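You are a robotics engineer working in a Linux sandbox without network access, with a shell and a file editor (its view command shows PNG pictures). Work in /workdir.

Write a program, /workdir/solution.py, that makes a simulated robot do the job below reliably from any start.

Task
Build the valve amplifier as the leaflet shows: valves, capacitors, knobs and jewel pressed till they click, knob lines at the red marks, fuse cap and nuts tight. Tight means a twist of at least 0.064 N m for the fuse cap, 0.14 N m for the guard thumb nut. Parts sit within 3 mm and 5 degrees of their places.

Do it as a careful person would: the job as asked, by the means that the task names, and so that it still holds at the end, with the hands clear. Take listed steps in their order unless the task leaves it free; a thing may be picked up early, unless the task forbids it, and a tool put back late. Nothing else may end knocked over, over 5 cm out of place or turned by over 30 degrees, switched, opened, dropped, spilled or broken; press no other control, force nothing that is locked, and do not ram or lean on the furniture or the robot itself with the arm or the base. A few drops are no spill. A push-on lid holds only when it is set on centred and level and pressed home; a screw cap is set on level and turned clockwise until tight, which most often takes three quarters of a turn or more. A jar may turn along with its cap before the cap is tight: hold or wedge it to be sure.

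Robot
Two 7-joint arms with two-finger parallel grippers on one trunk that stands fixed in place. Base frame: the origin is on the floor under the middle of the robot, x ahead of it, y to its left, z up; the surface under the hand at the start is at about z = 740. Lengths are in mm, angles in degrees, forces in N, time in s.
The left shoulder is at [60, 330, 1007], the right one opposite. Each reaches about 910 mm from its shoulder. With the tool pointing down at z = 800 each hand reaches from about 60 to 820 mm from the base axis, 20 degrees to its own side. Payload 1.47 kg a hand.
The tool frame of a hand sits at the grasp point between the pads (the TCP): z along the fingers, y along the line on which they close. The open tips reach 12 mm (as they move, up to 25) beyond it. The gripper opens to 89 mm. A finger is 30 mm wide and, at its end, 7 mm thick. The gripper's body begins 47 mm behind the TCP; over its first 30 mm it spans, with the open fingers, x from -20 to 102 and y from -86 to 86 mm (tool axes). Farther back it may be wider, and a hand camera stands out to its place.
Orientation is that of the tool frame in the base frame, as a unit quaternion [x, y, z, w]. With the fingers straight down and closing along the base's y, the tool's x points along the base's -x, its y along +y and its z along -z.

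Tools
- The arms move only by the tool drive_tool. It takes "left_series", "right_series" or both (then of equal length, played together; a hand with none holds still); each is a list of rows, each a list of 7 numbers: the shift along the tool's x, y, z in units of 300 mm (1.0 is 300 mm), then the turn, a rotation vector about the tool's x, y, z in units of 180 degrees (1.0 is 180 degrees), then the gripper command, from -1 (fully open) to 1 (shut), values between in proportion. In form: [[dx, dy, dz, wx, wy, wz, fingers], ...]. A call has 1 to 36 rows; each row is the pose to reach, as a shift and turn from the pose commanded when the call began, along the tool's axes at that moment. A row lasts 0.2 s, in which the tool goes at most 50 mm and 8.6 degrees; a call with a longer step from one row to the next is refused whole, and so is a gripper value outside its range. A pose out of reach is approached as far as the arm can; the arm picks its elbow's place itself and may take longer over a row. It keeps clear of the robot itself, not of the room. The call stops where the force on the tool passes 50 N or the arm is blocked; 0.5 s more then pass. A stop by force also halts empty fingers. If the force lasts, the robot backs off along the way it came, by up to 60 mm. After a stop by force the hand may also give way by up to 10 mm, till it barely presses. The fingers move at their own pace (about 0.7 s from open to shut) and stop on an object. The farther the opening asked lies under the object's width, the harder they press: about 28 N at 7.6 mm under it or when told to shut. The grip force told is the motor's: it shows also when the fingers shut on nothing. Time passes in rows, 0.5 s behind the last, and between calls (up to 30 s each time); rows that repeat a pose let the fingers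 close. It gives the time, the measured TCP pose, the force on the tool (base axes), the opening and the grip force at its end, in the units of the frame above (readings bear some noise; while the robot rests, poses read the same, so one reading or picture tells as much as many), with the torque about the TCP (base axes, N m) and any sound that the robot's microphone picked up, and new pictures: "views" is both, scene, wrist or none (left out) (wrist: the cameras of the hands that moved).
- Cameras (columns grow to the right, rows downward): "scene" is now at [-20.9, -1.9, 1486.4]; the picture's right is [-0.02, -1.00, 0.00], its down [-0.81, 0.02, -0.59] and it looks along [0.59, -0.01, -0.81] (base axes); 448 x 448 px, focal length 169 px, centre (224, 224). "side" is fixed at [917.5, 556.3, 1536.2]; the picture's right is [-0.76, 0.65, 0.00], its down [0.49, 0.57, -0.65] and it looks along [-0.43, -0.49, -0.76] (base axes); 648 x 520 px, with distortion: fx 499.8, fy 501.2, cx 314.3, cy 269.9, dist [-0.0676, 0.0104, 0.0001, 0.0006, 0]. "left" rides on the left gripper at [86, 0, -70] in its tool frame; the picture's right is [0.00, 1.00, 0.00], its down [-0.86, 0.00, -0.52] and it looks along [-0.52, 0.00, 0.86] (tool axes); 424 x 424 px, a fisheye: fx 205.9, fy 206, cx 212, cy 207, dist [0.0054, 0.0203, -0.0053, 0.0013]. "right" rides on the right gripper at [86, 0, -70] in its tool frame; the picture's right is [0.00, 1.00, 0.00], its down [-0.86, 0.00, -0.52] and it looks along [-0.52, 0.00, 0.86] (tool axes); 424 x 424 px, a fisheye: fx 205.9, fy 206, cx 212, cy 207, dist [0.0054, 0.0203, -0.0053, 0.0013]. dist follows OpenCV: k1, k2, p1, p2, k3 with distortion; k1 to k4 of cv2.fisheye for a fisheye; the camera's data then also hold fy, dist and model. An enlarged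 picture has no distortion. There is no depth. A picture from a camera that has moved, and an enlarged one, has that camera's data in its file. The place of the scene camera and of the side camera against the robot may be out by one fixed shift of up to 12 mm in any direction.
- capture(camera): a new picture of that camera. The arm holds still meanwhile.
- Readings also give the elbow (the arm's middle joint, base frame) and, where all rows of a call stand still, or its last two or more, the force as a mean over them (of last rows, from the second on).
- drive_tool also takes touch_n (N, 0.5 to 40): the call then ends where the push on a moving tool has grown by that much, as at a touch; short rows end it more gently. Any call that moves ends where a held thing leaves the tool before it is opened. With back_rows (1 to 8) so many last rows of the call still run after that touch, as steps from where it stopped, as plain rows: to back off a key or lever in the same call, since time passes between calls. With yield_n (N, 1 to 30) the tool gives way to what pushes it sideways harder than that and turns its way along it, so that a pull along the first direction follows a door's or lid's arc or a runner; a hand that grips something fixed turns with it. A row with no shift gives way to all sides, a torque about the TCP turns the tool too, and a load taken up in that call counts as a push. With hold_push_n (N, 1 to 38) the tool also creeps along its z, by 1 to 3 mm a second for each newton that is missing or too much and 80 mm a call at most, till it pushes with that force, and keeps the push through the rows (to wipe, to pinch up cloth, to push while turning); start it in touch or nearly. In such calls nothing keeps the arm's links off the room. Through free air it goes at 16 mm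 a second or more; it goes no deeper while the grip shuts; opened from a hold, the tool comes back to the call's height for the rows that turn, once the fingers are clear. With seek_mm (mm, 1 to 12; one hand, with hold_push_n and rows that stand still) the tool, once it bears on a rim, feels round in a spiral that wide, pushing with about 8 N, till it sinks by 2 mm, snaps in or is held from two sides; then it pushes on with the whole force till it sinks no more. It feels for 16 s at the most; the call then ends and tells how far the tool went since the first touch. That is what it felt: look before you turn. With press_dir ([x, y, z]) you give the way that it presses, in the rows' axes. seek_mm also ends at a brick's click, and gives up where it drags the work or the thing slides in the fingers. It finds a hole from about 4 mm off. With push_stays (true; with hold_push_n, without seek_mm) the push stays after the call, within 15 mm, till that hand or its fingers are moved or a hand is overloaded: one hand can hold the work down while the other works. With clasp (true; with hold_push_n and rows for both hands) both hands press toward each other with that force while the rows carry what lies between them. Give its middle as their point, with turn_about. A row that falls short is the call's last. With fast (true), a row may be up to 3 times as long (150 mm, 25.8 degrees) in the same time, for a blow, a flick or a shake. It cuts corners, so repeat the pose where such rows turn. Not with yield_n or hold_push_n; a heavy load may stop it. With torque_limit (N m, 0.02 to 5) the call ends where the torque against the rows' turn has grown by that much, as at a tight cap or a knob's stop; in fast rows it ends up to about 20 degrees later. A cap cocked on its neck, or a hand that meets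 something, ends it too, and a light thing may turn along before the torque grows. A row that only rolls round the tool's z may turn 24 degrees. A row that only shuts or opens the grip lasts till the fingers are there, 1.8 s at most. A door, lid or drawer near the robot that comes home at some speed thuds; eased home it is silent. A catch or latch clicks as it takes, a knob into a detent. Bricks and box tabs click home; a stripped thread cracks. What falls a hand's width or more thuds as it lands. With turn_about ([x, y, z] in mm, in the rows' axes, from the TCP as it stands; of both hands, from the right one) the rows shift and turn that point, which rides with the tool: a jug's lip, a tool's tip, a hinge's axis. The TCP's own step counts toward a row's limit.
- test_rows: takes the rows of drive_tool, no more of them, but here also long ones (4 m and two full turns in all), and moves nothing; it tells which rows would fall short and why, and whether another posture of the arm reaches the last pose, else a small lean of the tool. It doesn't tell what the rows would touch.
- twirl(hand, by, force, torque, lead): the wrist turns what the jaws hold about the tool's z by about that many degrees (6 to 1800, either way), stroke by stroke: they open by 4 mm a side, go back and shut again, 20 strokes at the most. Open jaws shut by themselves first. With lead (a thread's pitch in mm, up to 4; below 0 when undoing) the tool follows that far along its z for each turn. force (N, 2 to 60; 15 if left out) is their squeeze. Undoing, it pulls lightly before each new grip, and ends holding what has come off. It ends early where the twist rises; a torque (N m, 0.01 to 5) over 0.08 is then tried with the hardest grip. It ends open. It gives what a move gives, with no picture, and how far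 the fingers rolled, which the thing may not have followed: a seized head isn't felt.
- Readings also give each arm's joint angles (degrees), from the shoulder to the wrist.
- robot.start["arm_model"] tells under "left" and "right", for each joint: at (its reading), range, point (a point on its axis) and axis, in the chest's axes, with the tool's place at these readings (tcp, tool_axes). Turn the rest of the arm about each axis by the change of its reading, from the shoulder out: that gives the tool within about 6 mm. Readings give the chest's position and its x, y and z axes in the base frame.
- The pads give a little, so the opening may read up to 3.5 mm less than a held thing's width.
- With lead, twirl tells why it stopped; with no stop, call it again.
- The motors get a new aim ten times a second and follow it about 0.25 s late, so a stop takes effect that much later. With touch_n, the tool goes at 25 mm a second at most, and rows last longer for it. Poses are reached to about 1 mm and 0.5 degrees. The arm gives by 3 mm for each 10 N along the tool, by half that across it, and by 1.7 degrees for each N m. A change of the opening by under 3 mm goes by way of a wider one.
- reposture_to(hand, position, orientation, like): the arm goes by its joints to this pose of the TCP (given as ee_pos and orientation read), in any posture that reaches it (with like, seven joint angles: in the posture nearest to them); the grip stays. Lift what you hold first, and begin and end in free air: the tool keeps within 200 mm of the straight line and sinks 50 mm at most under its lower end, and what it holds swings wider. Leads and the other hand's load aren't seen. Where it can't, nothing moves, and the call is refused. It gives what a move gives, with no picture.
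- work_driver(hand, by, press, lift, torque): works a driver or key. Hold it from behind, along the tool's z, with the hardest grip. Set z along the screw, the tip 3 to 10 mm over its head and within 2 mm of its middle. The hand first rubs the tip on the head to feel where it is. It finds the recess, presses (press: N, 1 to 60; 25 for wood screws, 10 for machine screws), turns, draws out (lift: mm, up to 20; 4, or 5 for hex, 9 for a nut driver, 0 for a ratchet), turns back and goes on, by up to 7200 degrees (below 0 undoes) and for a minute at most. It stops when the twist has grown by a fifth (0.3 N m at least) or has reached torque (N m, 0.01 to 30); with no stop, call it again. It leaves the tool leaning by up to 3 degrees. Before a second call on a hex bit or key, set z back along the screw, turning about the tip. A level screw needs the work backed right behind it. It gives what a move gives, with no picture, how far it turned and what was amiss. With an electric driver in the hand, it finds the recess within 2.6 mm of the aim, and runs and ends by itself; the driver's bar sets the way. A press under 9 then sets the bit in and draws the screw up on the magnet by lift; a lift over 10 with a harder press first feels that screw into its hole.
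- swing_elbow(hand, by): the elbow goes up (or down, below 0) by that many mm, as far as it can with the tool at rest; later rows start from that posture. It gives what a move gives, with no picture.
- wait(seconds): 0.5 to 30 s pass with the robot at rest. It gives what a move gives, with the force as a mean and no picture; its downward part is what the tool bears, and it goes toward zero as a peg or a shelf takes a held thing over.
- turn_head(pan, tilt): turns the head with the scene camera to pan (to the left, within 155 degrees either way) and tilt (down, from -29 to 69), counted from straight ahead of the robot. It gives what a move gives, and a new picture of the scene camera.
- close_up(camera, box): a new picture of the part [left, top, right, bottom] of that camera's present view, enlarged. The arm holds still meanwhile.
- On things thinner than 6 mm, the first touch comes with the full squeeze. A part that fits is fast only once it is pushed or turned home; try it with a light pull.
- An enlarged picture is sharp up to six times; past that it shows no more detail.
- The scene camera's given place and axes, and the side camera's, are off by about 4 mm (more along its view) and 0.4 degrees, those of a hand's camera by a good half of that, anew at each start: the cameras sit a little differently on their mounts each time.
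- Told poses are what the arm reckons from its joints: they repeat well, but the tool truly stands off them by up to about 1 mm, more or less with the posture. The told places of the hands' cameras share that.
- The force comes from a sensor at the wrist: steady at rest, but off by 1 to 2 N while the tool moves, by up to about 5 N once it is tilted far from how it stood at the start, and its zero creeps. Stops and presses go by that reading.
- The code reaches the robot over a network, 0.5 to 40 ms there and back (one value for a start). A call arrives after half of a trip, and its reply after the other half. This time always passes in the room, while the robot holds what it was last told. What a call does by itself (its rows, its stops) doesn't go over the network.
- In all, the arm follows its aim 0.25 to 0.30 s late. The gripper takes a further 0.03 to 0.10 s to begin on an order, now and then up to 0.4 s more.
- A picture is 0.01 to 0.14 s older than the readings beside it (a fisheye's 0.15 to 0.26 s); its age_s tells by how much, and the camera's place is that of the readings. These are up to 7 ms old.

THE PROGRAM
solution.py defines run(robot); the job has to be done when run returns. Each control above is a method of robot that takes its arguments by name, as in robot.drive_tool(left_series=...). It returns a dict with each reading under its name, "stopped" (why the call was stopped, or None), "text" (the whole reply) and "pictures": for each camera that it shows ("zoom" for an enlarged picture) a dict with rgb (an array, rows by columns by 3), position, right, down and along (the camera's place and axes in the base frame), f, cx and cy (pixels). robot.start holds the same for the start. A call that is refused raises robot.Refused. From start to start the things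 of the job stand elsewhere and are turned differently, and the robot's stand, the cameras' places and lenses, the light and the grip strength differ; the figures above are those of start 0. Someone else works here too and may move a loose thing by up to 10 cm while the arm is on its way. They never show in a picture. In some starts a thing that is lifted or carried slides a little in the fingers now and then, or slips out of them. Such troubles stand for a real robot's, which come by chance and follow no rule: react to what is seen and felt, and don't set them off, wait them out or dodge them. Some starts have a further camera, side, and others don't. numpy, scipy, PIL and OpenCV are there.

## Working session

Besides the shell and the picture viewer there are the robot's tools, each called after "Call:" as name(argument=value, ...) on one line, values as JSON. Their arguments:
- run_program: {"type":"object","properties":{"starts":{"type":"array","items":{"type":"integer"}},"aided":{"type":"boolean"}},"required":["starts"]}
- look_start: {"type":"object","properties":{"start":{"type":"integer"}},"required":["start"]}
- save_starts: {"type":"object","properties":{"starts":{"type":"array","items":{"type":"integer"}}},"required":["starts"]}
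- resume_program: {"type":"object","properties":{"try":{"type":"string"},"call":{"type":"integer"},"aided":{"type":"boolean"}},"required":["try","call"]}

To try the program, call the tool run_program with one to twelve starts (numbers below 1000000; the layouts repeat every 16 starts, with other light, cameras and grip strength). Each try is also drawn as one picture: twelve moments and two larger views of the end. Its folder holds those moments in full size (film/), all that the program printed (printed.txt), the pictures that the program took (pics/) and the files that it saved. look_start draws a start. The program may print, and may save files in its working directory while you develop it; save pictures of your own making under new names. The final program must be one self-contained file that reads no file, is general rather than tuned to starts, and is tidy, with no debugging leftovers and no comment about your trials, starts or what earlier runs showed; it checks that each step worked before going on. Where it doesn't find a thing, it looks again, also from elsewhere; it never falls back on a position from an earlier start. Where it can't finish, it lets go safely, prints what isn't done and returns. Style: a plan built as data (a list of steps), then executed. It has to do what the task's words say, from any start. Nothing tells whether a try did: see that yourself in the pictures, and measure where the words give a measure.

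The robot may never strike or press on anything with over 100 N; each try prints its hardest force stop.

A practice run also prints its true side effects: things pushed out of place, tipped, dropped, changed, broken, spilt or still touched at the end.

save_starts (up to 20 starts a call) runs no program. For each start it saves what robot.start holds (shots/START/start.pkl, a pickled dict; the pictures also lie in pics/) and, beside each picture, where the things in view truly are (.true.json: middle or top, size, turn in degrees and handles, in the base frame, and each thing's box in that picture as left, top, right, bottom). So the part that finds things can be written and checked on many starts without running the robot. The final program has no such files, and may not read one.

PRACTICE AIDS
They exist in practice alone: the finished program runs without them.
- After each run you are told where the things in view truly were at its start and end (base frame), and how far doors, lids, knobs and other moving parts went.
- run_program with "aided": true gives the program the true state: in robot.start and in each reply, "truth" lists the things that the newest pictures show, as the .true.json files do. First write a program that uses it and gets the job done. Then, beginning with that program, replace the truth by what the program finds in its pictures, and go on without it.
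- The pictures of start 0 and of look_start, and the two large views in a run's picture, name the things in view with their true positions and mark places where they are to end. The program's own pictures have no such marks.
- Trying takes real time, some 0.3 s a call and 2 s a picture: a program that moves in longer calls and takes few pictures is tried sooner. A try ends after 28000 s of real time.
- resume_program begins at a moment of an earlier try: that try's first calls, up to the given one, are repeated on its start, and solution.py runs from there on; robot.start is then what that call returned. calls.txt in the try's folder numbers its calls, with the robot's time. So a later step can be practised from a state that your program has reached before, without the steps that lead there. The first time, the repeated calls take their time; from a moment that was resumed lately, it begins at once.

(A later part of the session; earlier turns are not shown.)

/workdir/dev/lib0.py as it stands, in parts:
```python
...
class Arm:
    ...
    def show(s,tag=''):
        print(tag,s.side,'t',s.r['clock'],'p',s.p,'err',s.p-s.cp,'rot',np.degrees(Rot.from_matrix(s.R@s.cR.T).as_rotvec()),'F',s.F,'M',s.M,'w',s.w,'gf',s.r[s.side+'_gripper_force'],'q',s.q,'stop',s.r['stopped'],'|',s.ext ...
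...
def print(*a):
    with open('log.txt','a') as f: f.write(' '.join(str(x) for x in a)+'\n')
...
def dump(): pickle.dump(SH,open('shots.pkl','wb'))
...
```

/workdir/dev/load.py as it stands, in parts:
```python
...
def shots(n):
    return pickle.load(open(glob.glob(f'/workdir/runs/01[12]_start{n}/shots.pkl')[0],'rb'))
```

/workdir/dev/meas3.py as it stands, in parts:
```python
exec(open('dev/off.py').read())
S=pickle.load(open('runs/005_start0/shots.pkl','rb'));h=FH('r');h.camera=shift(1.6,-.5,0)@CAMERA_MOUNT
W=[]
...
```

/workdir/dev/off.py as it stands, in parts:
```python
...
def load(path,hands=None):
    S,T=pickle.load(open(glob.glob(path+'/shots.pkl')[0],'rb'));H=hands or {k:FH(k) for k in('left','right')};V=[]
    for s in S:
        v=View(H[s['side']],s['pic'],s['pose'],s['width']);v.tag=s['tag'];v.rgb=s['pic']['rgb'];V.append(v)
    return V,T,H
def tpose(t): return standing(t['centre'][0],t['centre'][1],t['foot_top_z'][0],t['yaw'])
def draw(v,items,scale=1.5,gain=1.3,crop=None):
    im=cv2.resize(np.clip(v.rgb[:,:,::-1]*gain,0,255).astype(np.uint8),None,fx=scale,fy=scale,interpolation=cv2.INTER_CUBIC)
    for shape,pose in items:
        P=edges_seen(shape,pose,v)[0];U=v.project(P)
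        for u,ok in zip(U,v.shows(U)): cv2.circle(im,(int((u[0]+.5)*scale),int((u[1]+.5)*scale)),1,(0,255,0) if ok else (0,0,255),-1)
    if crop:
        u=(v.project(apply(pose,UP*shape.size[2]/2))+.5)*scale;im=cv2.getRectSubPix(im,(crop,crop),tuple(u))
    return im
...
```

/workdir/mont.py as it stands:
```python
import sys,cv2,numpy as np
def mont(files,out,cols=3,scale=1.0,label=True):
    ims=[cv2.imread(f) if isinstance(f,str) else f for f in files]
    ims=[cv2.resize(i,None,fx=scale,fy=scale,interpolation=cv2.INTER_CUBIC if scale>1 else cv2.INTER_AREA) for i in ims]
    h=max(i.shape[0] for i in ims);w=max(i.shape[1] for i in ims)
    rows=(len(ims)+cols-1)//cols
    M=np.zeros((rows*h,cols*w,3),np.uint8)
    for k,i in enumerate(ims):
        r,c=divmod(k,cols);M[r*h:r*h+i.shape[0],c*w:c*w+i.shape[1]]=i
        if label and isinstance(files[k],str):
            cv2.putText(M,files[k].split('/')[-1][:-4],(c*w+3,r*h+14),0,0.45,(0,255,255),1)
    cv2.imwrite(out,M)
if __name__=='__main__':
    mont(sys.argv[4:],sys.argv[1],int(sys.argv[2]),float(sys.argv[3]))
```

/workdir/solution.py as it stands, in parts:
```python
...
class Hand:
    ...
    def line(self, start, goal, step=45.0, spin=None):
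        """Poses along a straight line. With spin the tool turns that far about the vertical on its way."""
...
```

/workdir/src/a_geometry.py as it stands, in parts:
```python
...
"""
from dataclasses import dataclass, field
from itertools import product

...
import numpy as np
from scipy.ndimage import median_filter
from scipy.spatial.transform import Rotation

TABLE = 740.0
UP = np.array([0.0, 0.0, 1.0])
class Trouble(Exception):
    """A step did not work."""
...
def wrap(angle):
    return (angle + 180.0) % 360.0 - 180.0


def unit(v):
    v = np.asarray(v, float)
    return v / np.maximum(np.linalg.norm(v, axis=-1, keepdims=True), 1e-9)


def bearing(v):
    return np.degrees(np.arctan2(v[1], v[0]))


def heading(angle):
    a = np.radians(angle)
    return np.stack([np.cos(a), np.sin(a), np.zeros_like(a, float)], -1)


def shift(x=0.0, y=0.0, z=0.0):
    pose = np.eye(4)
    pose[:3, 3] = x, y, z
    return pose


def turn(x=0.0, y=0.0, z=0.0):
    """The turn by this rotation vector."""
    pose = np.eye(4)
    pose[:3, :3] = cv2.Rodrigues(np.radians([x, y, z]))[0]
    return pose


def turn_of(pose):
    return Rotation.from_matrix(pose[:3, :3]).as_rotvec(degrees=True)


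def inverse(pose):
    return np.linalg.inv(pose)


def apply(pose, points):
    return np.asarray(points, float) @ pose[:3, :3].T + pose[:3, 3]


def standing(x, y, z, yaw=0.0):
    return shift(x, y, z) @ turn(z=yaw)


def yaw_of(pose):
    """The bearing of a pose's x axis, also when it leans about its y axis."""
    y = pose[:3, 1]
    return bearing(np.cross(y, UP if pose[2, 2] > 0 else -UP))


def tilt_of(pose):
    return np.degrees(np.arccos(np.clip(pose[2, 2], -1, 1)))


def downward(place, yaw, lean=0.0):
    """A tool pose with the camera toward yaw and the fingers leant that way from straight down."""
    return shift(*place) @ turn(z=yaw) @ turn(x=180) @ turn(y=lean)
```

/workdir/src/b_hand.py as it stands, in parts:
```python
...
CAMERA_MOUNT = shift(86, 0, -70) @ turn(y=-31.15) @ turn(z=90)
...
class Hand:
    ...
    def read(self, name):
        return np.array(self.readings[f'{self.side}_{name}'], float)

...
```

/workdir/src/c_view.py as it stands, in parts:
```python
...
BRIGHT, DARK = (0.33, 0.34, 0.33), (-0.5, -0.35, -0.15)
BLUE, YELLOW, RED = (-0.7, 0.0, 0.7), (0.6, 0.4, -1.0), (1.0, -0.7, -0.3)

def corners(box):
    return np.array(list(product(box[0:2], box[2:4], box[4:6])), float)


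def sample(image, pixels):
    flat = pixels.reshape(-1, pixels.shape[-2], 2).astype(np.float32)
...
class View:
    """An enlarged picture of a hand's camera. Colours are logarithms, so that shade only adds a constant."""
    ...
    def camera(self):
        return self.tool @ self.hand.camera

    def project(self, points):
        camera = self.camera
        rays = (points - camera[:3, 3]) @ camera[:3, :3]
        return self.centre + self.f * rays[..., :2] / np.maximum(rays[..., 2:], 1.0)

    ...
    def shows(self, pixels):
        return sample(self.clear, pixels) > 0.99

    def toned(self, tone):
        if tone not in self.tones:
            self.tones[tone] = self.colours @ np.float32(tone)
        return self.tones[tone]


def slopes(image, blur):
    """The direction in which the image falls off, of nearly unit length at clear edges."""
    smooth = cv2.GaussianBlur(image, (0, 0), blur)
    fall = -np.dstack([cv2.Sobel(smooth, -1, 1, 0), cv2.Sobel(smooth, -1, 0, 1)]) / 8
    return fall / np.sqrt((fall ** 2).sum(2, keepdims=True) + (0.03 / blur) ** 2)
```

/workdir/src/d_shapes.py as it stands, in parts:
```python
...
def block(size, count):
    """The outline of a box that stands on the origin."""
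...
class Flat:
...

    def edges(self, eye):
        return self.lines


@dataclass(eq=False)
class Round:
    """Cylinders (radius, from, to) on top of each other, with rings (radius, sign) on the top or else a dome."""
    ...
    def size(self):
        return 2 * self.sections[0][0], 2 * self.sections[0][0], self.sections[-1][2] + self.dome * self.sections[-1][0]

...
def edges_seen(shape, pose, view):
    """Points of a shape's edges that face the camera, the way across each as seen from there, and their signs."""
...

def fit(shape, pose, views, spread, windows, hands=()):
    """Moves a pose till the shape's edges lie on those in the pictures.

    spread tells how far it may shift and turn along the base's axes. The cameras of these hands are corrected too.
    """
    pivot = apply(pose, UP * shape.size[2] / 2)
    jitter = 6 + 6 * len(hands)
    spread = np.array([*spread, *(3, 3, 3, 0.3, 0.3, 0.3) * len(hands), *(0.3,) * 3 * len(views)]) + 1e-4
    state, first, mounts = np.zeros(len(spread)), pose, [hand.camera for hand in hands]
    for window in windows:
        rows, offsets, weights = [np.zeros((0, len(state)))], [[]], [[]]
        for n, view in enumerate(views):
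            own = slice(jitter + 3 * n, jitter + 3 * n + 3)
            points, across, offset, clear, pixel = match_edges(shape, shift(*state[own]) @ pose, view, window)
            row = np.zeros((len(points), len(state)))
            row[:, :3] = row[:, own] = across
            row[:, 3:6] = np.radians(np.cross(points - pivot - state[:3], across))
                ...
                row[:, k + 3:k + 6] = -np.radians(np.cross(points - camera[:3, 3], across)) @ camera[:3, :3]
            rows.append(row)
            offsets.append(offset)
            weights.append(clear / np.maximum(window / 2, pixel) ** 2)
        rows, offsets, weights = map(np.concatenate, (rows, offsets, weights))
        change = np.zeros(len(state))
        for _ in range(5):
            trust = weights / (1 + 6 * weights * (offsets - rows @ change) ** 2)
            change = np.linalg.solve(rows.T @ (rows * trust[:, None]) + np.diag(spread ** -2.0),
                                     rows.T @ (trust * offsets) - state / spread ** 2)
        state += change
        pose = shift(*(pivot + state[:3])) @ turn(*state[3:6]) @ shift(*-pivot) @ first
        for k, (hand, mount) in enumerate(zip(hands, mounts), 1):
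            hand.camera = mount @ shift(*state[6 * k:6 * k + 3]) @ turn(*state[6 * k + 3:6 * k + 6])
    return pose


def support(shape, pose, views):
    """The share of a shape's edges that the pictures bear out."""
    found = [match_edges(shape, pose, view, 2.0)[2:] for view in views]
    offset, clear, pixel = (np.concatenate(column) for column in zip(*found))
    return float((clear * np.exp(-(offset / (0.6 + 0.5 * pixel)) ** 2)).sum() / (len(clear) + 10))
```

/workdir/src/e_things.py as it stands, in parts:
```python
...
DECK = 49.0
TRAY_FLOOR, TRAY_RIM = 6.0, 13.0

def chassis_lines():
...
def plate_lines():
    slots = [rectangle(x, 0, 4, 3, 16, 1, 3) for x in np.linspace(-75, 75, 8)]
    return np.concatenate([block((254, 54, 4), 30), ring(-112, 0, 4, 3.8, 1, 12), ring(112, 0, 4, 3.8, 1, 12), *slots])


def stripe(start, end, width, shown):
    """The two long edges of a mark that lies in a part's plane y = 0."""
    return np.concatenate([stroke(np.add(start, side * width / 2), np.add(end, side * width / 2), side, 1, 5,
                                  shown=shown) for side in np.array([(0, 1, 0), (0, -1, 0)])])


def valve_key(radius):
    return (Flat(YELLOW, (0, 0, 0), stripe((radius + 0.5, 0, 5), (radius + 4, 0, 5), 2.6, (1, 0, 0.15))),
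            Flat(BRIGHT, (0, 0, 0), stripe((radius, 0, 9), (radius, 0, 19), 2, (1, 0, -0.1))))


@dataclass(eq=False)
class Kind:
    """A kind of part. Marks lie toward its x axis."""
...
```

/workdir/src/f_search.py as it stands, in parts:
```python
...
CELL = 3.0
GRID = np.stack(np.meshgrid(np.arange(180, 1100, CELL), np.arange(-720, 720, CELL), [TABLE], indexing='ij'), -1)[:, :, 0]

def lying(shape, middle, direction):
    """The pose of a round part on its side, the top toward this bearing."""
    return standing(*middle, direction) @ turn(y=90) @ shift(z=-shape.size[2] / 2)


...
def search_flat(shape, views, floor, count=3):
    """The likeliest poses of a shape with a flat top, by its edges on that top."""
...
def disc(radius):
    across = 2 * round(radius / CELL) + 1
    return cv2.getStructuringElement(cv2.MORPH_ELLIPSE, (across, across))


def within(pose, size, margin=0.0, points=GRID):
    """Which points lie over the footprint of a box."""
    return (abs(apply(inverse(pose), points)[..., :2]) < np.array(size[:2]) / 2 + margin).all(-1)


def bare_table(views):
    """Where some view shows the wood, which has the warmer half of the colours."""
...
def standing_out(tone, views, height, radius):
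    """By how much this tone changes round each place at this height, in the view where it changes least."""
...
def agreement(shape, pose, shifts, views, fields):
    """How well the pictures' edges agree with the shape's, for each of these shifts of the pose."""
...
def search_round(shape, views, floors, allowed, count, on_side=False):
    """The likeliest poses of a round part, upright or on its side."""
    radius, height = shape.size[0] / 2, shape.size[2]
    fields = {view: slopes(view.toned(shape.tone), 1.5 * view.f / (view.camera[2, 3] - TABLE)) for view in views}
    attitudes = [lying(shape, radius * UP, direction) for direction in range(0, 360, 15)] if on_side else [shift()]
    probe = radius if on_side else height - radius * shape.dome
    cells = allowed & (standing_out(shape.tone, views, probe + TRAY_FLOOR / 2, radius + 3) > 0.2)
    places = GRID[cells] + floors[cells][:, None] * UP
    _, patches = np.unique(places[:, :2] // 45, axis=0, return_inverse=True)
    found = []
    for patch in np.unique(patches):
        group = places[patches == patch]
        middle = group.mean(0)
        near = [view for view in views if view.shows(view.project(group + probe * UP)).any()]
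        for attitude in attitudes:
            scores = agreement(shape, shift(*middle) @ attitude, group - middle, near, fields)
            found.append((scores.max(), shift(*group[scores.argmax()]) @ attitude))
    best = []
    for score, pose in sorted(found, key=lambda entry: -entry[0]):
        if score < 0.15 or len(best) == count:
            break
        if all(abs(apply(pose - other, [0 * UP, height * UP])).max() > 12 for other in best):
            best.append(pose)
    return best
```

```bash
cd /workdir; cat > dev/t3.py <<'EOF'
exec(open('dev/off.py').read())
ims=[]
for n in (18,30,25):
    V,T,H=load(f'runs/01[12]_start{n}')
    tr=[t for t in T if 'chassis' in t['name']][0]
    ch=fit(CHASSIS,tpose(tr),V,(9,9,0,0,0,3),(5,4,3,2,2),list(H.values()))
    print(n,support(CHASSIS,ch,V),ch[:3,3]-tpose(tr)[:3,3],[((inverse(CAMERA_MOUNT)@h.camera)[:3,3],turn_of(inverse(CAMERA_MOUNT)@h.camera)) for h in H.values()])
    if n==25:
        c=np.array(tr['centre']);S=sorted([v for v in V if v.shows(v.project(c[None]))[0]],key=lambda v:np.linalg.norm(v.project(c)-212))
        print([(v.hand.side,v.camera[:3,3].round()) for v in S])
        for v in S[:4]: ims.append(draw(v,[(CHASSIS,ch)],1,1.3,330))
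        continue
    for t in T:
        if 'valve' not in t['name']: continue
        sh=(LARGE_VALVE if 'large' in t['name'] else SMALL_VALVE).shape
        c=np.array(t['centre'])
        p=fit(sh,tpose(t),V,(5,5,1,0,0,0),(4,3,2));s=support(sh,p,V)
        print(t['name'],c,round(s,2),p[:3,3])
        if s>0.6: continue
        S=[v for v in V if v.shows(v.project(c[None]))[0]][:4]
        for v in S: ims.append(draw(v,[(sh,p)],2.2,1.3,330))
        ims+=[ims[-1]*0]*(4-len(S))
mont(ims,'v/a.png',4,1)
EOF
python3 dev/t3.py | cut -c1-300
```

```text
18 0.8469872577800646 [-2.23  0.6  -0.  ] [(array([-0.41,  0.5 , -0.32]), array([ 0.04, -0.03,  0.01])), (array([ 0.21,  3.16, -1.22]), array([0.01, 0.02, 0.32]))]
large valve [ 758. -323.  782.] 0.47 [ 755.01 -321.59  748.49]
small valve [ 679. -291.  773.] 0.65 [ 674.98 -290.55  748.56]
large valve [ 707. -356.  782.] 0.62 [ 707.09 -354.4   748.38]
small valve [ 624. -372.  773.] 0.76 [ 621.53 -371.95  747.94]
30 0.8834213520187632 [ 1.41 -2.61  0.  ] [(array([ 0.1 , -0.34,  2.9 ]), array([ 0.11, -0.2 , -0.1 ])), (array([-0.39,  0.43, -2.32]), array([ 0.22,  0.02, -0.02]))]
large valve [ 814. -383.  776.] 0.76 [ 816.33 -385.83  741.51]
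small valve [ 647. -305.  773.] 0.63 [ 648.02 -308.87  747.51]
large valve [ 879. -422.  776.] 0.74 [ 878.62 -424.77  741.59]
small valve [ 685. -385.  773.] 0.78 [ 687.56 -387.89  747.46]
25 0.6347286969853754 [0.91 2.59 0.  ] [(array([ 0.91, -4.3 ,  8.2 ]), array([ 0.13,  0.07, -0.54])), (array([-0.53,  0.5 ,  3.28]), array([-0.13, -0.04,  0.08]))]
[('left', array([ 412.,   99., 1131.])), ('right', array([ 409., -100., 1137.]))]
```

View /workdir/v/a.png

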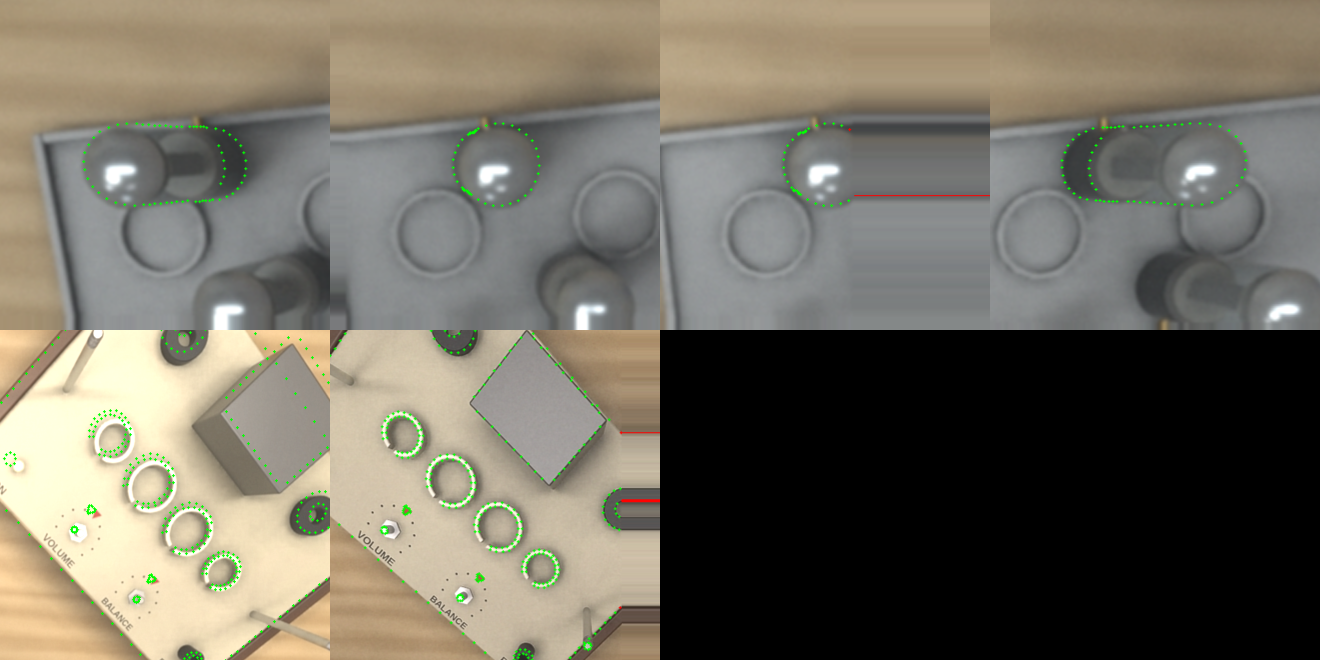

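```bash
cd /workdir; cat > dev/t3.py <<'EOF'
exec(open('dev/off.py').read())
for n in (18,30):
    V,T,H=load(f'runs/01[12]_start{n}')
    tr=[t for t in T if 'chassis' in t['name']][0]
    ch=fit(CHASSIS,tpose(tr),V,(9,9,0,0,0,3),(5,4,3,2,2),list(H.values()))
    for t in T:
        if 'valve' not in t['name']: continue
        sh=(LARGE_VALVE if 'large' in t['name'] else SMALL_VALVE).shape
        p=fit(sh,tpose(t),V,(5,5,1,0,0,0),(4,3,2));s=support(sh,p,V);r=sh.size[0]/2
        so=standing_out(sh.tone,V,sh.size[2]-r+3,r+3)[tuple(np.rint((p[:2,3]-GRID[0,0,:2])/CELL).astype(int))]
        F={v: slopes(v.toned(sh.tone), 1.5 * v.f / (v.camera[2, 3] - TABLE)) for v in V}
        p[2,3]=t['foot_top_z'][0]
        print(n,t['name'],round(s,2),round(so,2),agreement(sh,p,np.array([[0,0,0],[1.5,1.5,0],[0,0,2]]),V,F))
ok=''
for n in range(16,32):
    V,T,H=load(f'runs/01[12]_start{n}');tr=[t for t in T if 'chassis' in t['name']][0];p=search_flat(CHASSIS,V,0)[0]
    ok+=f' {np.linalg.norm(p[:2,3]-tr["centre"][:2]):.0f}/{wrap(yaw_of(p)-tr["yaw"]):.0f}'
print(ok)
EOF
python3 dev/t3.py | cut -c1-300
```

```text
18 large valve 0.47 1.21 [0.44 0.38 0.48]
18 small valve 0.65 1.1 [0.49 0.38 0.56]
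18 large valve 0.62 1.17 [0.53 0.46 0.56]
18 small valve 0.76 1.03 [0.68 0.51 0.71]
30 large valve 0.76 1.24 [0.76 0.59 0.78]
30 small valve 0.63 1.26 [0.41 0.22 0.44]
30 large valve 0.74 1.24 [0.72 0.57 0.75]
30 small valve 0.78 1.19 [0.69 0.54 0.72]
 4/1 2/0 4/-1 3/-1 4/-1 2/1 4/-2 1/1 7/2 5/3 1/-1 3/0 1/-2 1/1 2/-1 4/0
```

```bash
cd /workdir; python3 - <<'EOF'
import pickle
s=pickle.load(open('shots/0/start.pkl','rb'))
print([k for k in s]); print(s['arm_model']['left']['range'], s['arm_model']['right']['range'])
EOF
grep -h heard runs/00*/log.txt | cut -c1-420 | head -6; tail -5 runs/007_start0/calls.txt | cut -c1-300; ls runs/007_start0
```

```text
['stopped', 'text', 'clock', 'left_ee_pos', 'left_orientation', 'left_contact_force', 'left_moment', 'left_grip_width', 'left_gripper_force', 'left_joint angles', 'left_elbow', 'right_ee_pos', 'right_orientation', 'right_contact_force', 'right_moment', 'right_grip_width', 'right_gripper_force', 'right_joint angles', 'right_elbow', 'chest position', 'chest axes', 'head pan, tilt', 'pictures', 'arm_model']
[[-175.0, 175.0], [-116.0, 118.0], [-175.0, 175.0], [-3.0, 181.0], [-175.0, 175.0], [-95.0, 178.0], [-175.0, 175.0]] [[-175.0, 175.0], [-116.0, 118.0], [-175.0, 175.0], [-3.0, 181.0], [-175.0, 175.0], [-95.0, 178.0], [-175.0, 175.0]]
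push 8 {} right t 42.0 p [516.7  64.1 845. ] err [0. 0. 0.] rot [0. 0. 0.] F [-1.2 -2.8  7.8] M [-0.13  0.12  0.  ] w 24.8 gf 28.0 q [ 173.8  -59.6 -108.6   87.8  -58.4   76.1   43.5] stop None | right joints allow a turn about the tool's z of: [130.0, -220.0] / heard: snap
push 8 {'seek_mm': 3} right t 86.0 p [506.6 -23.8 854.4] err [0. 0. 0.] rot [0. 0. 0.] F [ 0.2 -0.3  0.1] M [ 0.05 -0.01 -0.04] w 26.8 gf 28.0 q [ 153.5  -72.9  -88.6  102.6  -73.1   88.7 -133.7] stop stopped in row 6 (right hand): it sank and bears again, or is held from two sides; the commanded pose is now the measured one | right joints allow a turn about the tool's z of: [330.0, -40.0] / the right tool went since
touch right t 185.7 p [543.7 -71.9 814.8] err [0. 0. 0.] rot [0. 0. 0.] F [-0.1  0.6 -0.6] M [-0.07 -0.13 -0.04] w 26.0 gf 27.9 q [ 159.   -43.4 -121.9  105.2  -43.    58.   116.5] stop stopped in row 7 (right hand): the force on the tool changed by as much as was asked; the commanded pose now lies on the row's line, as far along as the tool got | right joints allow a turn about the tool's z of: [70.0, -300.0] / hear
open right t 194.8 p [544.1 -71.6 814.8] err [0.4 0.2 1.1] rot [-0.06  0.57  0.1 ] F [ 0.3 -0.1  0.2] M [0.01 0.04 0.  ] w 36.0 gf 0.1 q [ 159.1  -43.8 -121.7  104.8  -43.1   58.5  116.5] stop None | right joints allow a turn about the tool's z of: [70.0, -300.0] / heard: pop
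86 84.7 s capture
87 86.5 s drive_tool
88 86.5 s capture
89 88.2 s drive_tool
90 89.5 s drive_tool
calls.txt
film
film.png
log.txt
pics
printed.txt
solution.py
```

```bash
cd /workdir; python3 - <<'EOF'
import re
# ---- geometry
s=open('src/a_geometry.py').read()
s=s.replace("from scipy.ndimage import median_filter\n","").replace("from dataclasses import dataclass, field","from dataclasses import dataclass")
s=s.replace('''def bearing(v):''','''def span(a, b):
    """The distance between points as seen from above."""
    return np.linalg.norm(np.subtract(a, b)[..., :2], axis=-1)


def bearing(v):''')
s=s.replace('''def downward(''','''def corners(box):
    return np.array(list(product(box[0:2], box[2:4], box[4:6])), float)


def downward(''')
open('src/a_geometry.py','w').write(s)
s=open('src/c_view.py').read()
s=s.replace('''def corners(box):
    return np.array(list(product(box[0:2], box[2:4], box[4:6])), float)


''','')
open('src/c_view.py','w').write(s)
# ---- fit with axes
s=open('src/d_shapes.py').read()
s=s.replace('''def fit(shape, pose, views, spread, windows, hands=()):
    """Moves a pose till the shape's edges lie on those in the pictures.

    spread tells how far it may shift and turn along the base's axes. The cameras of these hands are corrected too.
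    """''','''def fit(shape, pose, views, spread, windows, frame=np.eye(4), hands=()):
    """Moves a pose till the shape's edges lie on those in the pictures.

    spread tells how far it may shift and turn along the frame's axes. The cameras of these hands are corrected too.
    """''')
s=s.replace('''    state, first, mounts =''','''    axes = block_diag(frame[:3, :3], frame[:3, :3], np.eye(len(spread) - 6))
    stiffness = axes / spread ** 2 @ axes.T
    state, first, mounts =''')
s=s.replace('''            change = np.linalg.solve(rows.T @ (rows * trust[:, None]) + np.diag(spread ** -2.0),
                                     rows.T @ (trust * offsets) - state / spread ** 2)''','''            change = np.linalg.solve(rows.T @ (rows * trust[:, None]) + stiffness,
                                     rows.T @ (trust * offsets) - stiffness @ state)''')
s=s.replace('''    def edges(self, eye):
        return self.lines
''','''    def edges(self, eye):
        return self.lines

    def surface(self):
        return box_points(self.size)
''')
s=s.replace('''    def edges(self, eye):
        (foot''','''    def surface(self):
        return cylinder_points(self.size[0] / 2, self.size[2])

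    def edges(self, eye):
        (foot''')
s=s.replace('''@dataclass(eq=False)
class Flat:''','''def box_points(size, step=6):
    """Points on the faces of a box that stands on the origin."""
    half = np.array(size) / 2
    points = np.array(list(product(*(np.linspace(-h, h, int(2 * h / step) + 2) for h in half))))
    return points[(abs(points) == half).any(1)] + half * UP


def cylinder_points(radius, height):
    around = radius * heading(np.arange(0, 360, 20))
    return np.concatenate([around + z * UP for z in np.linspace(0, height, int(height / 6) + 2)] + [[height * UP]])


@dataclass(eq=False)
class Flat:''')
open('src/d_shapes.py','w').write(s)
s=open('src/a_geometry.py').read()
s=s.replace("from scipy.spatial","from scipy.linalg import block_diag\nfrom scipy.spatial")
open('src/a_geometry.py','w').write(s)
s=open('src/f_search.py').read()
s=s.replace("slopes(view.toned(shape.tone), 1.5 * view.f","slopes(view.toned(shape.tone), 1.8 * view.f")
s=s.replace('''def lying(''','''def cell_of(point):
    return tuple(np.clip(np.rint((point - GRID[0, 0])[:2] / CELL), 0, np.subtract(GRID.shape[:2], 1)).astype(int))


def lying(''')
open('src/f_search.py','w').write(s)
EOF
sed -i 's/,list(H.values()))/,hands=list(H.values()))/' dev/off.py
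cat > src/b_hand.py <<'EOF'
# ---------------------------------------------------------------- hands

OPEN = 89.0
CLEAR = TABLE + 190
CAMERA_MOUNT = shift(86, 0, -70) @ turn(y=-31.15) @ turn(z=90)
FISHEYE_F, FISHEYE_CENTRE, FISHEYE_K = 205.9, (212.0, 207.0), (0.0054, 0.0203, -0.0053, 0.0013)


def tip_reach(width):
    """How far the finger tips stand beyond the TCP at this opening."""
    return np.sqrt(55.0 ** 2 - (width / 2 - 9) ** 2) - 29.9


def gripper_boxes(width):
    """Fingers, knuckles, body and camera as boxes (x0, x1, y0, y1, z0, z1) in the tool frame."""
    tip, inner = tip_reach(width), width / 2
    finger = [(16, inner, inner + 7, tip - 10, tip), (16, inner, inner + 14, tip - 46, tip - 10),
              (14, inner, inner + 25, tip - 56, tip - 46), (10, inner, inner + 40, tip - 66, tip - 56),
              (8, inner, min(inner + 51, 86), tip - 95, tip - 66)]
    boxes = [(-x, x, *sorted((s * y0, s * y1)), z0, z1) for x, y0, y1, z0, z1 in finger for s in (-1, 1)]
    return boxes + [(-23, 23, -52, 52, -80, -47), (-37, 37, -52, 52, -153, -80), (-60, -30, -22, 22, -120, -84),
                    (74, 110, -13, 13, -100, -66), (37, 80, -6, 6, -130, -90), (-45, 45, -45, 45, -200, -153)]


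@cache
def gripper_corners(width):
    return np.concatenate([corners(box) for box in gripper_boxes(width)])


def camera_at(eye, yaw, lean):
    """The tool pose that puts the camera here."""
    pose = downward((0, 0, 0), yaw, lean)
    return shift(*(eye - apply(pose, CAMERA_MOUNT[:3, 3]))) @ pose


class Hand:
    """One arm with its gripper and camera. load is the part it holds, and grip that part's pose in the tool frame."""

    def __init__(self, robot, readings, side):
        self.robot, self.readings, self.side = robot, readings, side
        self.sign = 1 if side == 'left' else -1
        self.shoulder = np.array(robot.start['arm_model'][side]['point'][0]) + robot.start['chest position']
        self.camera = CAMERA_MOUNT.copy()
        self.opening = OPEN
        self.load = self.grip = None
        self.sounds = []

    def read(self, name):
        return np.array(self.readings[f'{self.side}_{name}'], float)

    @property
    def pose(self):
        pose = shift(*self.read('ee_pos'))
        pose[:3, :3] = Rotation.from_quat(self.read('orientation')).as_matrix()
        return pose

    @property
    def width(self):
        return float(self.read('grip_width'))

    @property
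    def force(self):
        return self.read('contact_force')

    @property
    def held(self):
        """The pose of the load."""
        return self.pose @ self.grip

    def call(self, control, **arguments):
        reply = getattr(self.robot, control)(**arguments)
        self.readings.update(reply)
        self.sounds += [line for line in reply['text'].splitlines() if line.startswith('heard')]
        log_call(self, control, arguments, reply)
        return reply

    def wrist(self, pose):
        """Where the wrist's centre lies at this tool pose."""
        axis = pose[:3, 2]
        flange = pose[:3, 3] - 247 * axis
        out = flange - self.shoulder
        return flange - 76 * unit(out - axis * (out @ axis))

    def spare_reach(self, pose):
        return 648.5 - np.linalg.norm(self.wrist(pose) - self.shoulder)

    def roll(self, pose):
        """About what the last joint reads at this tool pose, counted counterclockwise from above."""
        axis = pose[:3, 2]
        out = pose[:3, 3] - 247 * axis - self.wrist(pose)
        return np.degrees(np.arctan2(-np.cross(out, pose[:3, 0]) @ axis, out @ pose[:3, 0]))

    def drive(self, steps, **options):
        """Plays poses given in the tool's frame. Tells why it stopped, if it did."""
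        fingers = float(1 - 2 * np.clip(self.opening, 0, OPEN) / OPEN)
        rows = [[*(step[:3, 3] / 300).tolist(), *(turn_of(step) / 180).tolist(), fingers] for step in steps]
        return self.call('drive_tool', **{self.side + '_series': rows}, **options)['stopped']

    def move(self, goal, step=40.0, rest=0, **options):
        """Goes along a straight line. Tells why it stopped, if it did."""
        way = inverse(self.pose) @ goal
        count = int(max(np.linalg.norm(way[:3, 3]) / step, np.linalg.norm(turn_of(way)) / 7.5)) + 1
        count = min(count, 36 - rest)
        steps = [shift(*way[:3, 3] * k / count) @ turn(*turn_of(way) * k / count) for k in range(1, count + 1)]
        return self.drive(steps + [way] * rest, **options)

    def go(self, goal, step=40.0, rest=0, **options):
        """Goes along a straight line through free air."""
        if self.move(goal, step, rest, **options) and np.linalg.norm((goal - self.pose)[:3, 3]) > 3:
            raise Trouble(f'the {self.side} hand was stopped on its way')

    def nudge(self, way, step=10.0, rest=0, **options):
        """Shifts the tool's aim by this much in the base frame, also while the tool bears on something."""
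        return self.move(shift(*way) @ self.pose, step, rest, **options)

    def set_opening(self, opening):
        self.opening = opening
        self.drive([np.eye(4)] * 2)

    def above(self, pose):
        """This pose, lifted over all that stands on the table and drawn in till the arm reaches it."""
        lowest = apply(pose, gripper_corners(20))[:, 2].min()
        if self.load:
            lowest = min(lowest, apply(pose @ self.grip, self.load.kind.shape.surface())[:, 2].min())
        pose = shift(z=max(CLEAR - lowest, 0)) @ pose
        inward = heading(bearing(self.shoulder - pose[:3, 3]))
        poses = [shift(*inward * k) @ pose for k in range(0, 300, 3)]
        return next((near for near in poses if self.spare_reach(near) > 8), pose)

    def rise(self):
        goal = self.above(self.pose)
        if goal[2, 3] > self.pose[2, 3] + 8:
            self.move(goal)

    def travel(self, goal):
        """Goes to the place above a pose, by way of the height where nothing is in the way."""
        goal = self.above(goal)
        self.rise()
        way = inverse(self.pose) @ goal
        near = np.linalg.norm(way[:3, 3]) < 120 and np.linalg.norm(turn_of(way)) < 35
        if not near or abs(self.roll(goal) - self.roll(self.pose)) > 90:
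            swing = -self.sign * bearing(self.wrist(goal) - self.shoulder)
            self.call('reposture_to', hand=self.side, position=goal[:3, 3].tolist(),
                      orientation=Rotation.from_matrix(goal[:3, :3]).as_quat().tolist(),
                      like=[float(swing), 0, 0, 100, 0, 90, float(self.sign * self.roll(goal))])
        self.go(goal, rest=1)

    def picture(self, middle, radius):
        """An enlarged picture of the ball of this radius round a point."""
        pose = self.pose
        ray = apply(inverse(pose @ self.camera), middle)
        off_axis = np.arccos(ray[2] / np.linalg.norm(ray))
        bent = off_axis * (1 + sum(k * off_axis ** (2 * n + 2) for n, k in enumerate(FISHEYE_K)))
        half = np.clip(FISHEYE_F * np.arctan(radius / np.linalg.norm(ray)), 35, 150)
        centre = np.clip(FISHEYE_CENTRE + FISHEYE_F * bent * unit(ray[:2]), half, 424 - half)
        reply = self.robot.close_up(camera=self.side, box=[round(v) for v in (*(centre - half), *(centre + half))])
        log_picture(self, reply, pose)
        return View(self, reply['pictures']['zoom'], pose, self.width)


EOF
sed -i 's/^from itertools import product/from functools import cache\nfrom itertools import product/' src/a_geometry.py
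python3 - <<'EOF'
s=open('/workdir/src/e_things.py').read()
i=s.index('@dataclass(eq=False)\nclass Kind')
s=s[:i]+'''def chassis_points():
    stubs = [(s * x, y, radius, top) for s in (-1, 1) for x, y, radius, top in (
        (78, 60, 14, 59), (22, -12, 17.5, 58), (64, -12, 14, 58), (35, -70, 3, 62.4), (112, -12, 3, 150.7))]
    stubs += [(100, -70, 7, 69), (-100, -70, 4, 55.4)]
    return np.concatenate([box_points((280, 190, DECK + 1), 8), apply(shift(0, 60, DECK), box_points((66, 52, 45))),
                           *(cylinder_points(radius, top - DECK) + (x, y, DECK) for x, y, radius, top in stubs)])


@dataclass(eq=False)
class Kind:
    """A kind of part: how high above its foot the finger tips take it, its marks (toward its x axis), its plug."""
    name: str
    shape: object
    tips: float
    marks: tuple = ()
    plug: object = None

    @property
    def round(self):
        return isinstance(self.shape, Round)

    @property
    def rolls(self):
        """Whether it may be found on its side."""
        return self.round and self.shape.size[2] > 1.5 * self.shape.size[0]


CHASSIS = Flat(BRIGHT, (280, 190, DECK), chassis_lines())
CHASSIS_POINTS = chassis_points()
TRAYS = [Flat(BLUE, (x, y, TRAY_RIM), block((x, y, TRAY_RIM), 40)) for x, y in ((280, 240), (230, 230))]

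CAPACITOR = Kind('capacitor', Round(BLUE, ((12.4, 9.2, 55),), ((9.1, -1),)), 24,
                 plug=Round(BRIGHT, ((4.5, 0, 8),), sign=0))
COVER = Kind('transformer cover', Flat(RED, (72, 58, 50), block((71.4, 57.4, 49.6), 12)), 22)
LARGE_VALVE = Kind('large valve', Round(DARK, ((14, 0.2, 19.3), (13.5, 19.3, 58.3)), dome=True), 30, valve_key(14))
SMALL_VALVE = Kind('small valve', Round(DARK, ((10.5, 0.2, 19.3), (10, 19.3, 44.8)), dome=True), 24, valve_key(10.5))
FUSE = Kind('fuse', Round(BRIGHT, ((3, 0, 32),), ((3, 1),), sign=0), 22)
FUSE_CAP = Kind('fuse cap', Round(DARK, ((10.5, 0.6, 21.9),)), 8)
JEWEL = Kind('jewel', Round(RED, ((8, 0.6, 13.7),)), 5)
KNOB = Kind('knob', Round(DARK, ((13, 0.6, 17.8),)), 6,
            (Flat(BRIGHT, (0, 0, 0), stripe((2, 0, 18), (12, 0, 18), 1.6, UP)),))
SLEEVE = Kind('sleeve', Round(BRIGHT, ((8, 0.4, 84.9),), ((7.8, 1), (3.6, -1)), sign=0), 50)
PLATE = Kind('guard plate', Flat(DARK, (254, 54, 4), plate_lines()), -3)
NUT = Kind('thumb nut', Round(YELLOW, ((9.9, 5, 14),), ((3.4, -1),)), 5)
KINDS = [PLATE, COVER, CAPACITOR, KNOB, FUSE_CAP, JEWEL, NUT, SLEEVE, LARGE_VALVE, SMALL_VALVE, FUSE]


@dataclass
class Step:
    """One part to fit. seat is where its foot ends in the chassis' frame, entry how far over that it meets its seat.

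    facings are the bearings allowed to its x axis. It is pressed till it clicks, or turned till it takes a twist (N m).
    """
    kind: Kind
    seat: tuple
    entry: float
    facings: tuple = tuple(range(0, 360, 15))
    click: bool = False
    twist: float = 0.0


PLAN = [
    Step(CAPACITOR, (-78, 60, 50), 9, click=True),
    Step(CAPACITOR, (78, 60, 50), 9, click=True),
    Step(COVER, (0, 60, DECK), 45, (0, 180)),
    Step(SMALL_VALVE, (-64, -12, DECK), 9, (-90,), click=True),
    Step(LARGE_VALVE, (-22, -12, DECK), 9, (-90,), click=True),
    Step(LARGE_VALVE, (22, -12, DECK), 9, (-90,), click=True),
    Step(SMALL_VALVE, (64, -12, DECK), 9, (-90,), click=True),
    Step(FUSE, (100, -70, DECK), 20),
    Step(FUSE_CAP, (100, -70, 60), 21, twist=0.1),
    Step(JEWEL, (-100, -70, DECK), 6.5, click=True),
    Step(KNOB, (-35, -70, 52), 10.5, (90,), click=True),
    Step(KNOB, (35, -70, 52), 10.5, (90,), click=True),
    Step(SLEEVE, (-112, -12, DECK), 102),
    Step(SLEEVE, (112, -12, DECK), 102),
    Step(PLATE, (0, -12, 134), 17, (0, 180)),
    Step(NUT, (-112, -12, 138), 13, twist=0.22),
    Step(NUT, (112, -12, 138), 13, twist=0.22),
]


'''
open('/workdir/src/e_things.py','w').write(s)
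EOF
cat > src/g_bench.py <<'EOF'
# ---------------------------------------------------------------- what is where

@dataclass(eq=False)
class Part:
    kind: Kind
    pose: np.ndarray
    seated: bool = False

    @property
    def middle(self):
        return apply(self.pose, UP * self.kind.shape.size[2] / 2)

    @property
    def upright(self):
        return tilt_of(self.pose) < 30

    def points(self):
        return apply(self.pose, self.kind.shape.surface())

    def footprint(self, margin):
        x, y, z = self.kind.shape.size
        if self.upright and self.kind.round:
            return span(GRID, self.middle) < x / 2 + margin
        if self.upright:
            return within(self.pose, (x, y), margin)
        return within(standing(*self.middle, bearing(self.pose[:3, 2])), (z, x), margin)

    def refit(self, views, windows):
        """Corrects the pose by these pictures, and tells how well they bear it out."""
        shape, free = self.kind.shape, not (self.upright and self.kind.round)
        poses = [self.pose]
        if not self.upright:
            poses.append(self.pose @ shift(z=shape.sections[0][1] + shape.size[2]) @ turn(y=180))
        poses = [fit(shape, pose, views, (5, 5, 0.15, 0, 0, 8 * free), windows) for pose in poses]
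        ends = [shape] + [self.kind.plug] * bool(self.kind.plug)
        self.pose = max(poses, key=lambda pose: sum(support(end, pose, views) for end in ends))
        return support(shape, self.pose, views)

    def find_marks(self, views, within_angle=180):
        """Turns the pose till its marks lie on those in the pictures, and tells how well they show."""
        angles = np.arange(-within_angle, within_angle + 1, 3)
        scores = np.array([sum(support(mark, self.pose @ turn(z=angle), views) for mark in self.kind.marks)
                           for angle in angles])
        weights = np.maximum(scores - scores.max() / 2, 0) * (abs(angles - angles[scores.argmax()]) < 15) + 1e-9
        self.pose = self.pose @ turn(z=np.average(angles, weights=weights))
        return scores.max()


def best_flat(shape, views, floor):
    poses = [fit(shape, pose, views, (9, 9, 0, 0, 0, 3), (8, 6, 4, 3, 2)) for pose in search_flat(shape, views, floor)]
    return max(poses, key=lambda pose: support(shape, pose, views))


class Bench:
    """The chassis, the trays, the parts, and the clutter round them."""

    def __init__(self, views):
        self.chassis = fit(CHASSIS, search_flat(CHASSIS, views, 0)[0], views, (4, 4, 0, 0, 0, 2), (6, 4, 3))
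        self.trays = [best_flat(shape, views, 0) for shape in TRAYS]
        self.parts = []
        for kind in (PLATE, COVER):
            self.find(kind, views, 1)
        known = within(self.chassis, CHASSIS.size, 12) | (self.floors(12) > 0) | self.taken(12)
        self.bare = bare_table(views) | known
        clutter = cv2.morphologyEx(np.uint8(~self.bare), cv2.MORPH_CLOSE, disc(21))
        _, labels, sizes, _ = cv2.connectedComponentsWithStats(cv2.morphologyEx(clutter, cv2.MORPH_OPEN, disc(18)))
        self.clutter = (labels > 0) & (sizes[labels, cv2.CC_STAT_AREA] * CELL ** 2 > 8000) & ~known
        self.rejected = []
        for sure in (True, False):
            for kind in KINDS:
                missing = sum(step.kind is kind for step in PLAN) - len(self.loose(kind))
                if missing:
                    self.find(kind, views, missing, sure)

    def loose(self, kind):
        return [part for part in self.parts if part.kind is kind and not part.seated]

    def floors(self, margin=0.0):
        """The height over the table of what a part would stand on."""
        return TRAY_FLOOR * np.any([within(pose, shape.size, margin) for shape, pose in zip(TRAYS, self.trays)], 0)

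    def floor_under(self, point):
        return TABLE + self.floors()[cell_of(point)]

    def taken(self, margin):
        return np.any([part.footprint(margin) for part in self.parts] + [np.zeros(GRID.shape[:2], bool)], 0)

    def find(self, kind, views, count, sure=False):
        """Adds up to so many parts of a kind that these pictures show in places where no other part is known."""
        shape = kind.shape
        if kind.round:
            allowed = ~(self.clutter | self.taken(3) | within(self.chassis, CHASSIS.size))
            for part in self.rejected:
                allowed &= ~part.footprint(6) | (part.kind is not kind)
            poses = search_round(shape, views, self.floors(), allowed, 12)
            if kind.rolls and not sure:
                poses += search_round(shape, views, self.floors(), allowed, 6, on_side=True)
        else:
            poses = search_flat(shape, views, PLATE_RAILS if kind is PLATE else TRAY_FLOOR / 2)
            for pose in poses * (kind is COVER):
                pose[2, 3] = self.floor_under(pose[:3, 3])
        found = [Part(kind, pose) for pose in poses]
        scores = [part.refit(views, (6, 4, 3, 2)[kind.round:]) for part in found]
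        added = []
        for score, part in sorted(zip(scores, found), key=lambda entry: -entry[0]):
            if score > (0.45 if sure else 0.2) and len(added) < count and not self.taken(2)[cell_of(part.middle)]:
                if kind.marks and part.upright:
                    part.find_marks([view for view in views if view.shows(view.project(part.middle[None]))[0]])
                self.parts.append(part)
                added.append(part)
                log('found', kind.name, round(score, 2), part.middle, 'up' if part.upright else 'lying')
        return added

    def clutter_points(self):
        """The clutter, taken to rise away from the robot as the leaflet does."""
        depth = np.zeros(GRID.shape[:2])
        for row, cells in enumerate(self.clutter & np.maximum.accumulate(~self.clutter)):
            depth[row] = (depth[row - 1] + CELL) * cells
        points = GRID + np.minimum(10 + 1.8 * depth, 280)[..., None] * UP
        return points[::2, ::2][depth[::2, ::2] > 0]

    def obstacles(self, without=None):
        """Points on all things but one."""
        points = [apply(self.chassis, CHASSIS_POINTS), self.clutter_points()]
        for shape, pose in zip(TRAYS, self.trays):
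            shell = box_points(shape.size, 4)
            points += [apply(pose, shell[~within(np.eye(4), shape.size, -1, shell)]),
                       apply(pose, box_points((*shape.size[:2], TRAY_FLOOR), 12))]
        return np.concatenate(points + [part.points() for part in self.parts if part is not without])

    def free(self):
        """How far each place on the table is from anything."""
        empty = self.bare & ~(self.clutter | self.taken(0) | (self.floors() > 0) | within(self.chassis, CHASSIS.size))
        return CELL * cv2.distanceTransform(np.pad(np.uint8(empty), 1), cv2.DIST_L2, 5)[1:-1, 1:-1]

    def seat(self, step, facing=0.0):
        return self.chassis @ standing(*step.seat, facing)


EOF
sed -i 's/^TRAY_FLOOR, TRAY_RIM = 6.0, 13.0/TRAY_FLOOR, TRAY_RIM, PLATE_RAILS = 6.0, 13.0, 15.0/' src/e_things.py
cat > dev/off.py <<'EOF'
import pickle,glob,numpy as np,cv2,sys,time,os
sys.path.insert(0,'/workdir');os.chdir('/workdir')
from mont import mont
np.set_printoptions(precision=2,suppress=True,linewidth=200)
LOG=[]
def log(*a): LOG.append(' '.join(str(x) for x in a))
for f in sorted(glob.glob('src/[a-h]_*.py')): exec(compile(open(f).read(),f,'exec'))
class FR: start=pickle.load(open('shots/0/start.pkl','rb'))
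def FH(side): return Hand(FR,dict(FR.start),side)
def load(path,hands=None):
    S,T=pickle.load(open(glob.glob(path+'/shots.pkl')[0],'rb'));H=hands or {k:FH(k) for k in('left','right')};V=[]
    for s in S:
        v=View(H[s['side']],s['pic'],s['pose'],s['width']);v.tag=s['tag'];v.rgb=s['pic']['rgb'];V.append(v)
    return V,T,H
def tpose(t): return standing(t['centre'][0],t['centre'][1],t['foot_top_z'][0],t['yaw'])
def draw(v,items,scale=1.5,gain=1.3,crop=None):
    im=cv2.resize(np.clip(v.rgb[:,:,::-1]*gain,0,255).astype(np.uint8),None,fx=scale,fy=scale,interpolation=cv2.INTER_CUBIC)
    for shape,pose in items:
        P=edges_seen(shape,pose,v)[0]
        if not len(P): continue
        U=v.project(P)
        for u,ok in zip(U,v.shows(U)): cv2.circle(im,(int((u[0]+.5)*scale),int((u[1]+.5)*scale)),1,(0,255,0) if ok else (0,0,255),-1)
    if crop:
        u=(v.project(apply(pose,UP*shape.size[2]/2))+.5)*scale;im=cv2.getRectSubPix(im,(crop,crop),tuple(u))
    return im
def calib(V,T,H,tag='chassis'):
    ch=[t for t in T if 'chassis' in t['name']][0];C=[v for v in V if v.tag==tag]
    p=fit(CHASSIS,tpose(ch),C,(20,20,0,0,0,5),(6,6,4,3,2,1.5,1,1),hands=list(H.values()));return p,C
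EOF
cat > dev/t2.py <<'EOF'
exec(open('dev/off.py').read())
for n in map(int,sys.argv[1:]):
    V,T,H=load(f'runs/01[12]_start{n}');t0=time.time();LOG.clear()
    B=Bench(V);o=f'{n} {len(B.parts)}'
    for p,l in zip(B.parts,LOG):
        d=[span(p.middle,t['centre']) for t in T];t=T[np.argmin(d)];s=float(l.split(p.kind.name)[1].split()[0])
        ok=min(d)<9 and t['name'].endswith(p.kind.name) and (t['tilt']<20)==p.upright
        if not ok and not(p.kind in(JEWEL,KNOB) and s>.5) or s<0.4: o+=f' | {p.kind.name} {s} '+('ok' if ok else f'{p.middle.round()} {t["name"] if min(d)<15 else ""}')
        if ok and p.kind.marks and p.upright: o+=f' {wrap(yaw_of(p.pose)-t["yaw"]-(90 if p.kind is KNOB else -90)):.0f}'
        if ok and not p.upright: o+=f' L{bearing(p.pose[:3,2]):.0f}'
    pickle.dump((B.chassis,B.trays,[(KINDS.index(p.kind),p.pose) for p in B.parts],B.bare,B.clutter),open(f'v/bench{n}.pkl','wb'))
    print(o,f'{time.time()-t0:.0f}s',flush=True)
EOF
python3 dev/t2.py 16 17 18 19 20 21 22 23 > v/o1 & python3 dev/t2.py 24 25 26 27 28 29 30 31 > v/o2; wait; cat v/o1 v/o2
```

```text
24 17 3 | jewel 0.47 [ 544. -378.  753.]  | fuse 0.46 [ 681. -283.  762.] large valve | thumb nut 0.39 ok -1 -3 -0 | small valve 0.37 [ 525. -608.  750.]  139s
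25 17 | transformer cover 0.24 ok 1 | jewel 0.46 [ 545. -410.  753.]  -3 -3 11 | large valve 0.39 [ 575. -330.  782.]  78s
26 17 1 -66 0 2 2 30s
27 17 0 2 | large valve 0.39 ok -0 -4 | small valve 0.38 ok -2 85s
28 17 0 1 0 -2 L-14 L-9 L11 72s
29 17 | transformer cover 0.46 [653. 472. 771.] transformer cover 0 | knob 0.48 [ 594. -221.  755.]  | jewel 0.5 [ 564. -307.  753.]  0 -2 0 | capacitor 0.34 ok L60 1 82sTraceback (most recent call last):
  File "/workdir/dev/t2.py", line 4, in <module>
    B=Bench(V);o=f'{n} {len(B.parts)}'
  File "src/g_bench.py", line 73, in __init__
    self.find(kind, views, missing, sure)
    ~~~~~~~~~^^^^^^^^^^^^^^^^^^^^^^^^^^^^
  File "src/g_bench.py", line 97, in find
    poses += search_round(shape, views, self.floors(), allowed, 6, on_side=True)
             ~~~~~~~~~~~~^^^^^^^^^^^^^^^^^^^^^^^^^^^^^^^^^^^^^^^^^^^^^^^^^^^^^^^
  File "src/f_search.py", line 110, in search_round
    scores = agreement(shape, shift(*middle) @ attitude, group - middle, near, fields)
  File "src/f_search.py", line 89, in agreement
    shown = view.shows(pixels)
  File "src/c_view.py", line 42, in shows
    return sample(self.clear, pixels) > 0.99
           ~~~~~~^^^^^^^^^^^^^^^^^^^^
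  File "src/c_view.py", line 8, in sample
    flat = pixels.reshape(-1, pixels.shape[-2], 2).astype(np.float32)
           ~~~~~~~~~~~~~~^^^^^^^^^^^^^^^^^^^^^^^^^
ValueError: cannot reshape array of size 0 into shape (0,2)
Traceback (most recent call last):
  File "/workdir/dev/t2.py", line 4, in <module>
    B=Bench(V);o=f'{n} {len(B.parts)}'
  File "src/g_bench.py", line 73, in __init__
    self.find(kind, views, missing, sure)
    ~~~~~~~~~^^^^^^^^^^^^^^^^^^^^^^^^^^^^
  File "src/g_bench.py", line 97, in find
    poses += search_round(shape, views, self.floors(), allowed, 6, on_side=True)
             ~~~~~~~~~~~~^^^^^^^^^^^^^^^^^^^^^^^^^^^^^^^^^^^^^^^^^^^^^^^^^^^^^^^
  File "src/f_search.py", line 110, in search_round
    scores = agreement(shape, shift(*middle) @ attitude, group - middle, near, fields)
  File "src/f_search.py", line 89, in agreement
    shown = view.shows(pixels)
  File "src/c_view.py", line 42, in shows
    return sample(self.clear, pixels) > 0.99
           ~~~~~~^^^^^^^^^^^^^^^^^^^^
  File "src/c_view.py", line 8, in sample
    flat = pixels.reshape(-1, pixels.shape[-2], 2).astype(np.float32)
           ~~~~~~~~~~~~~~^^^^^^^^^^^^^^^^^^^^^^^^^
ValueError: cannot reshape array of size 0 into shape (0,2)
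```

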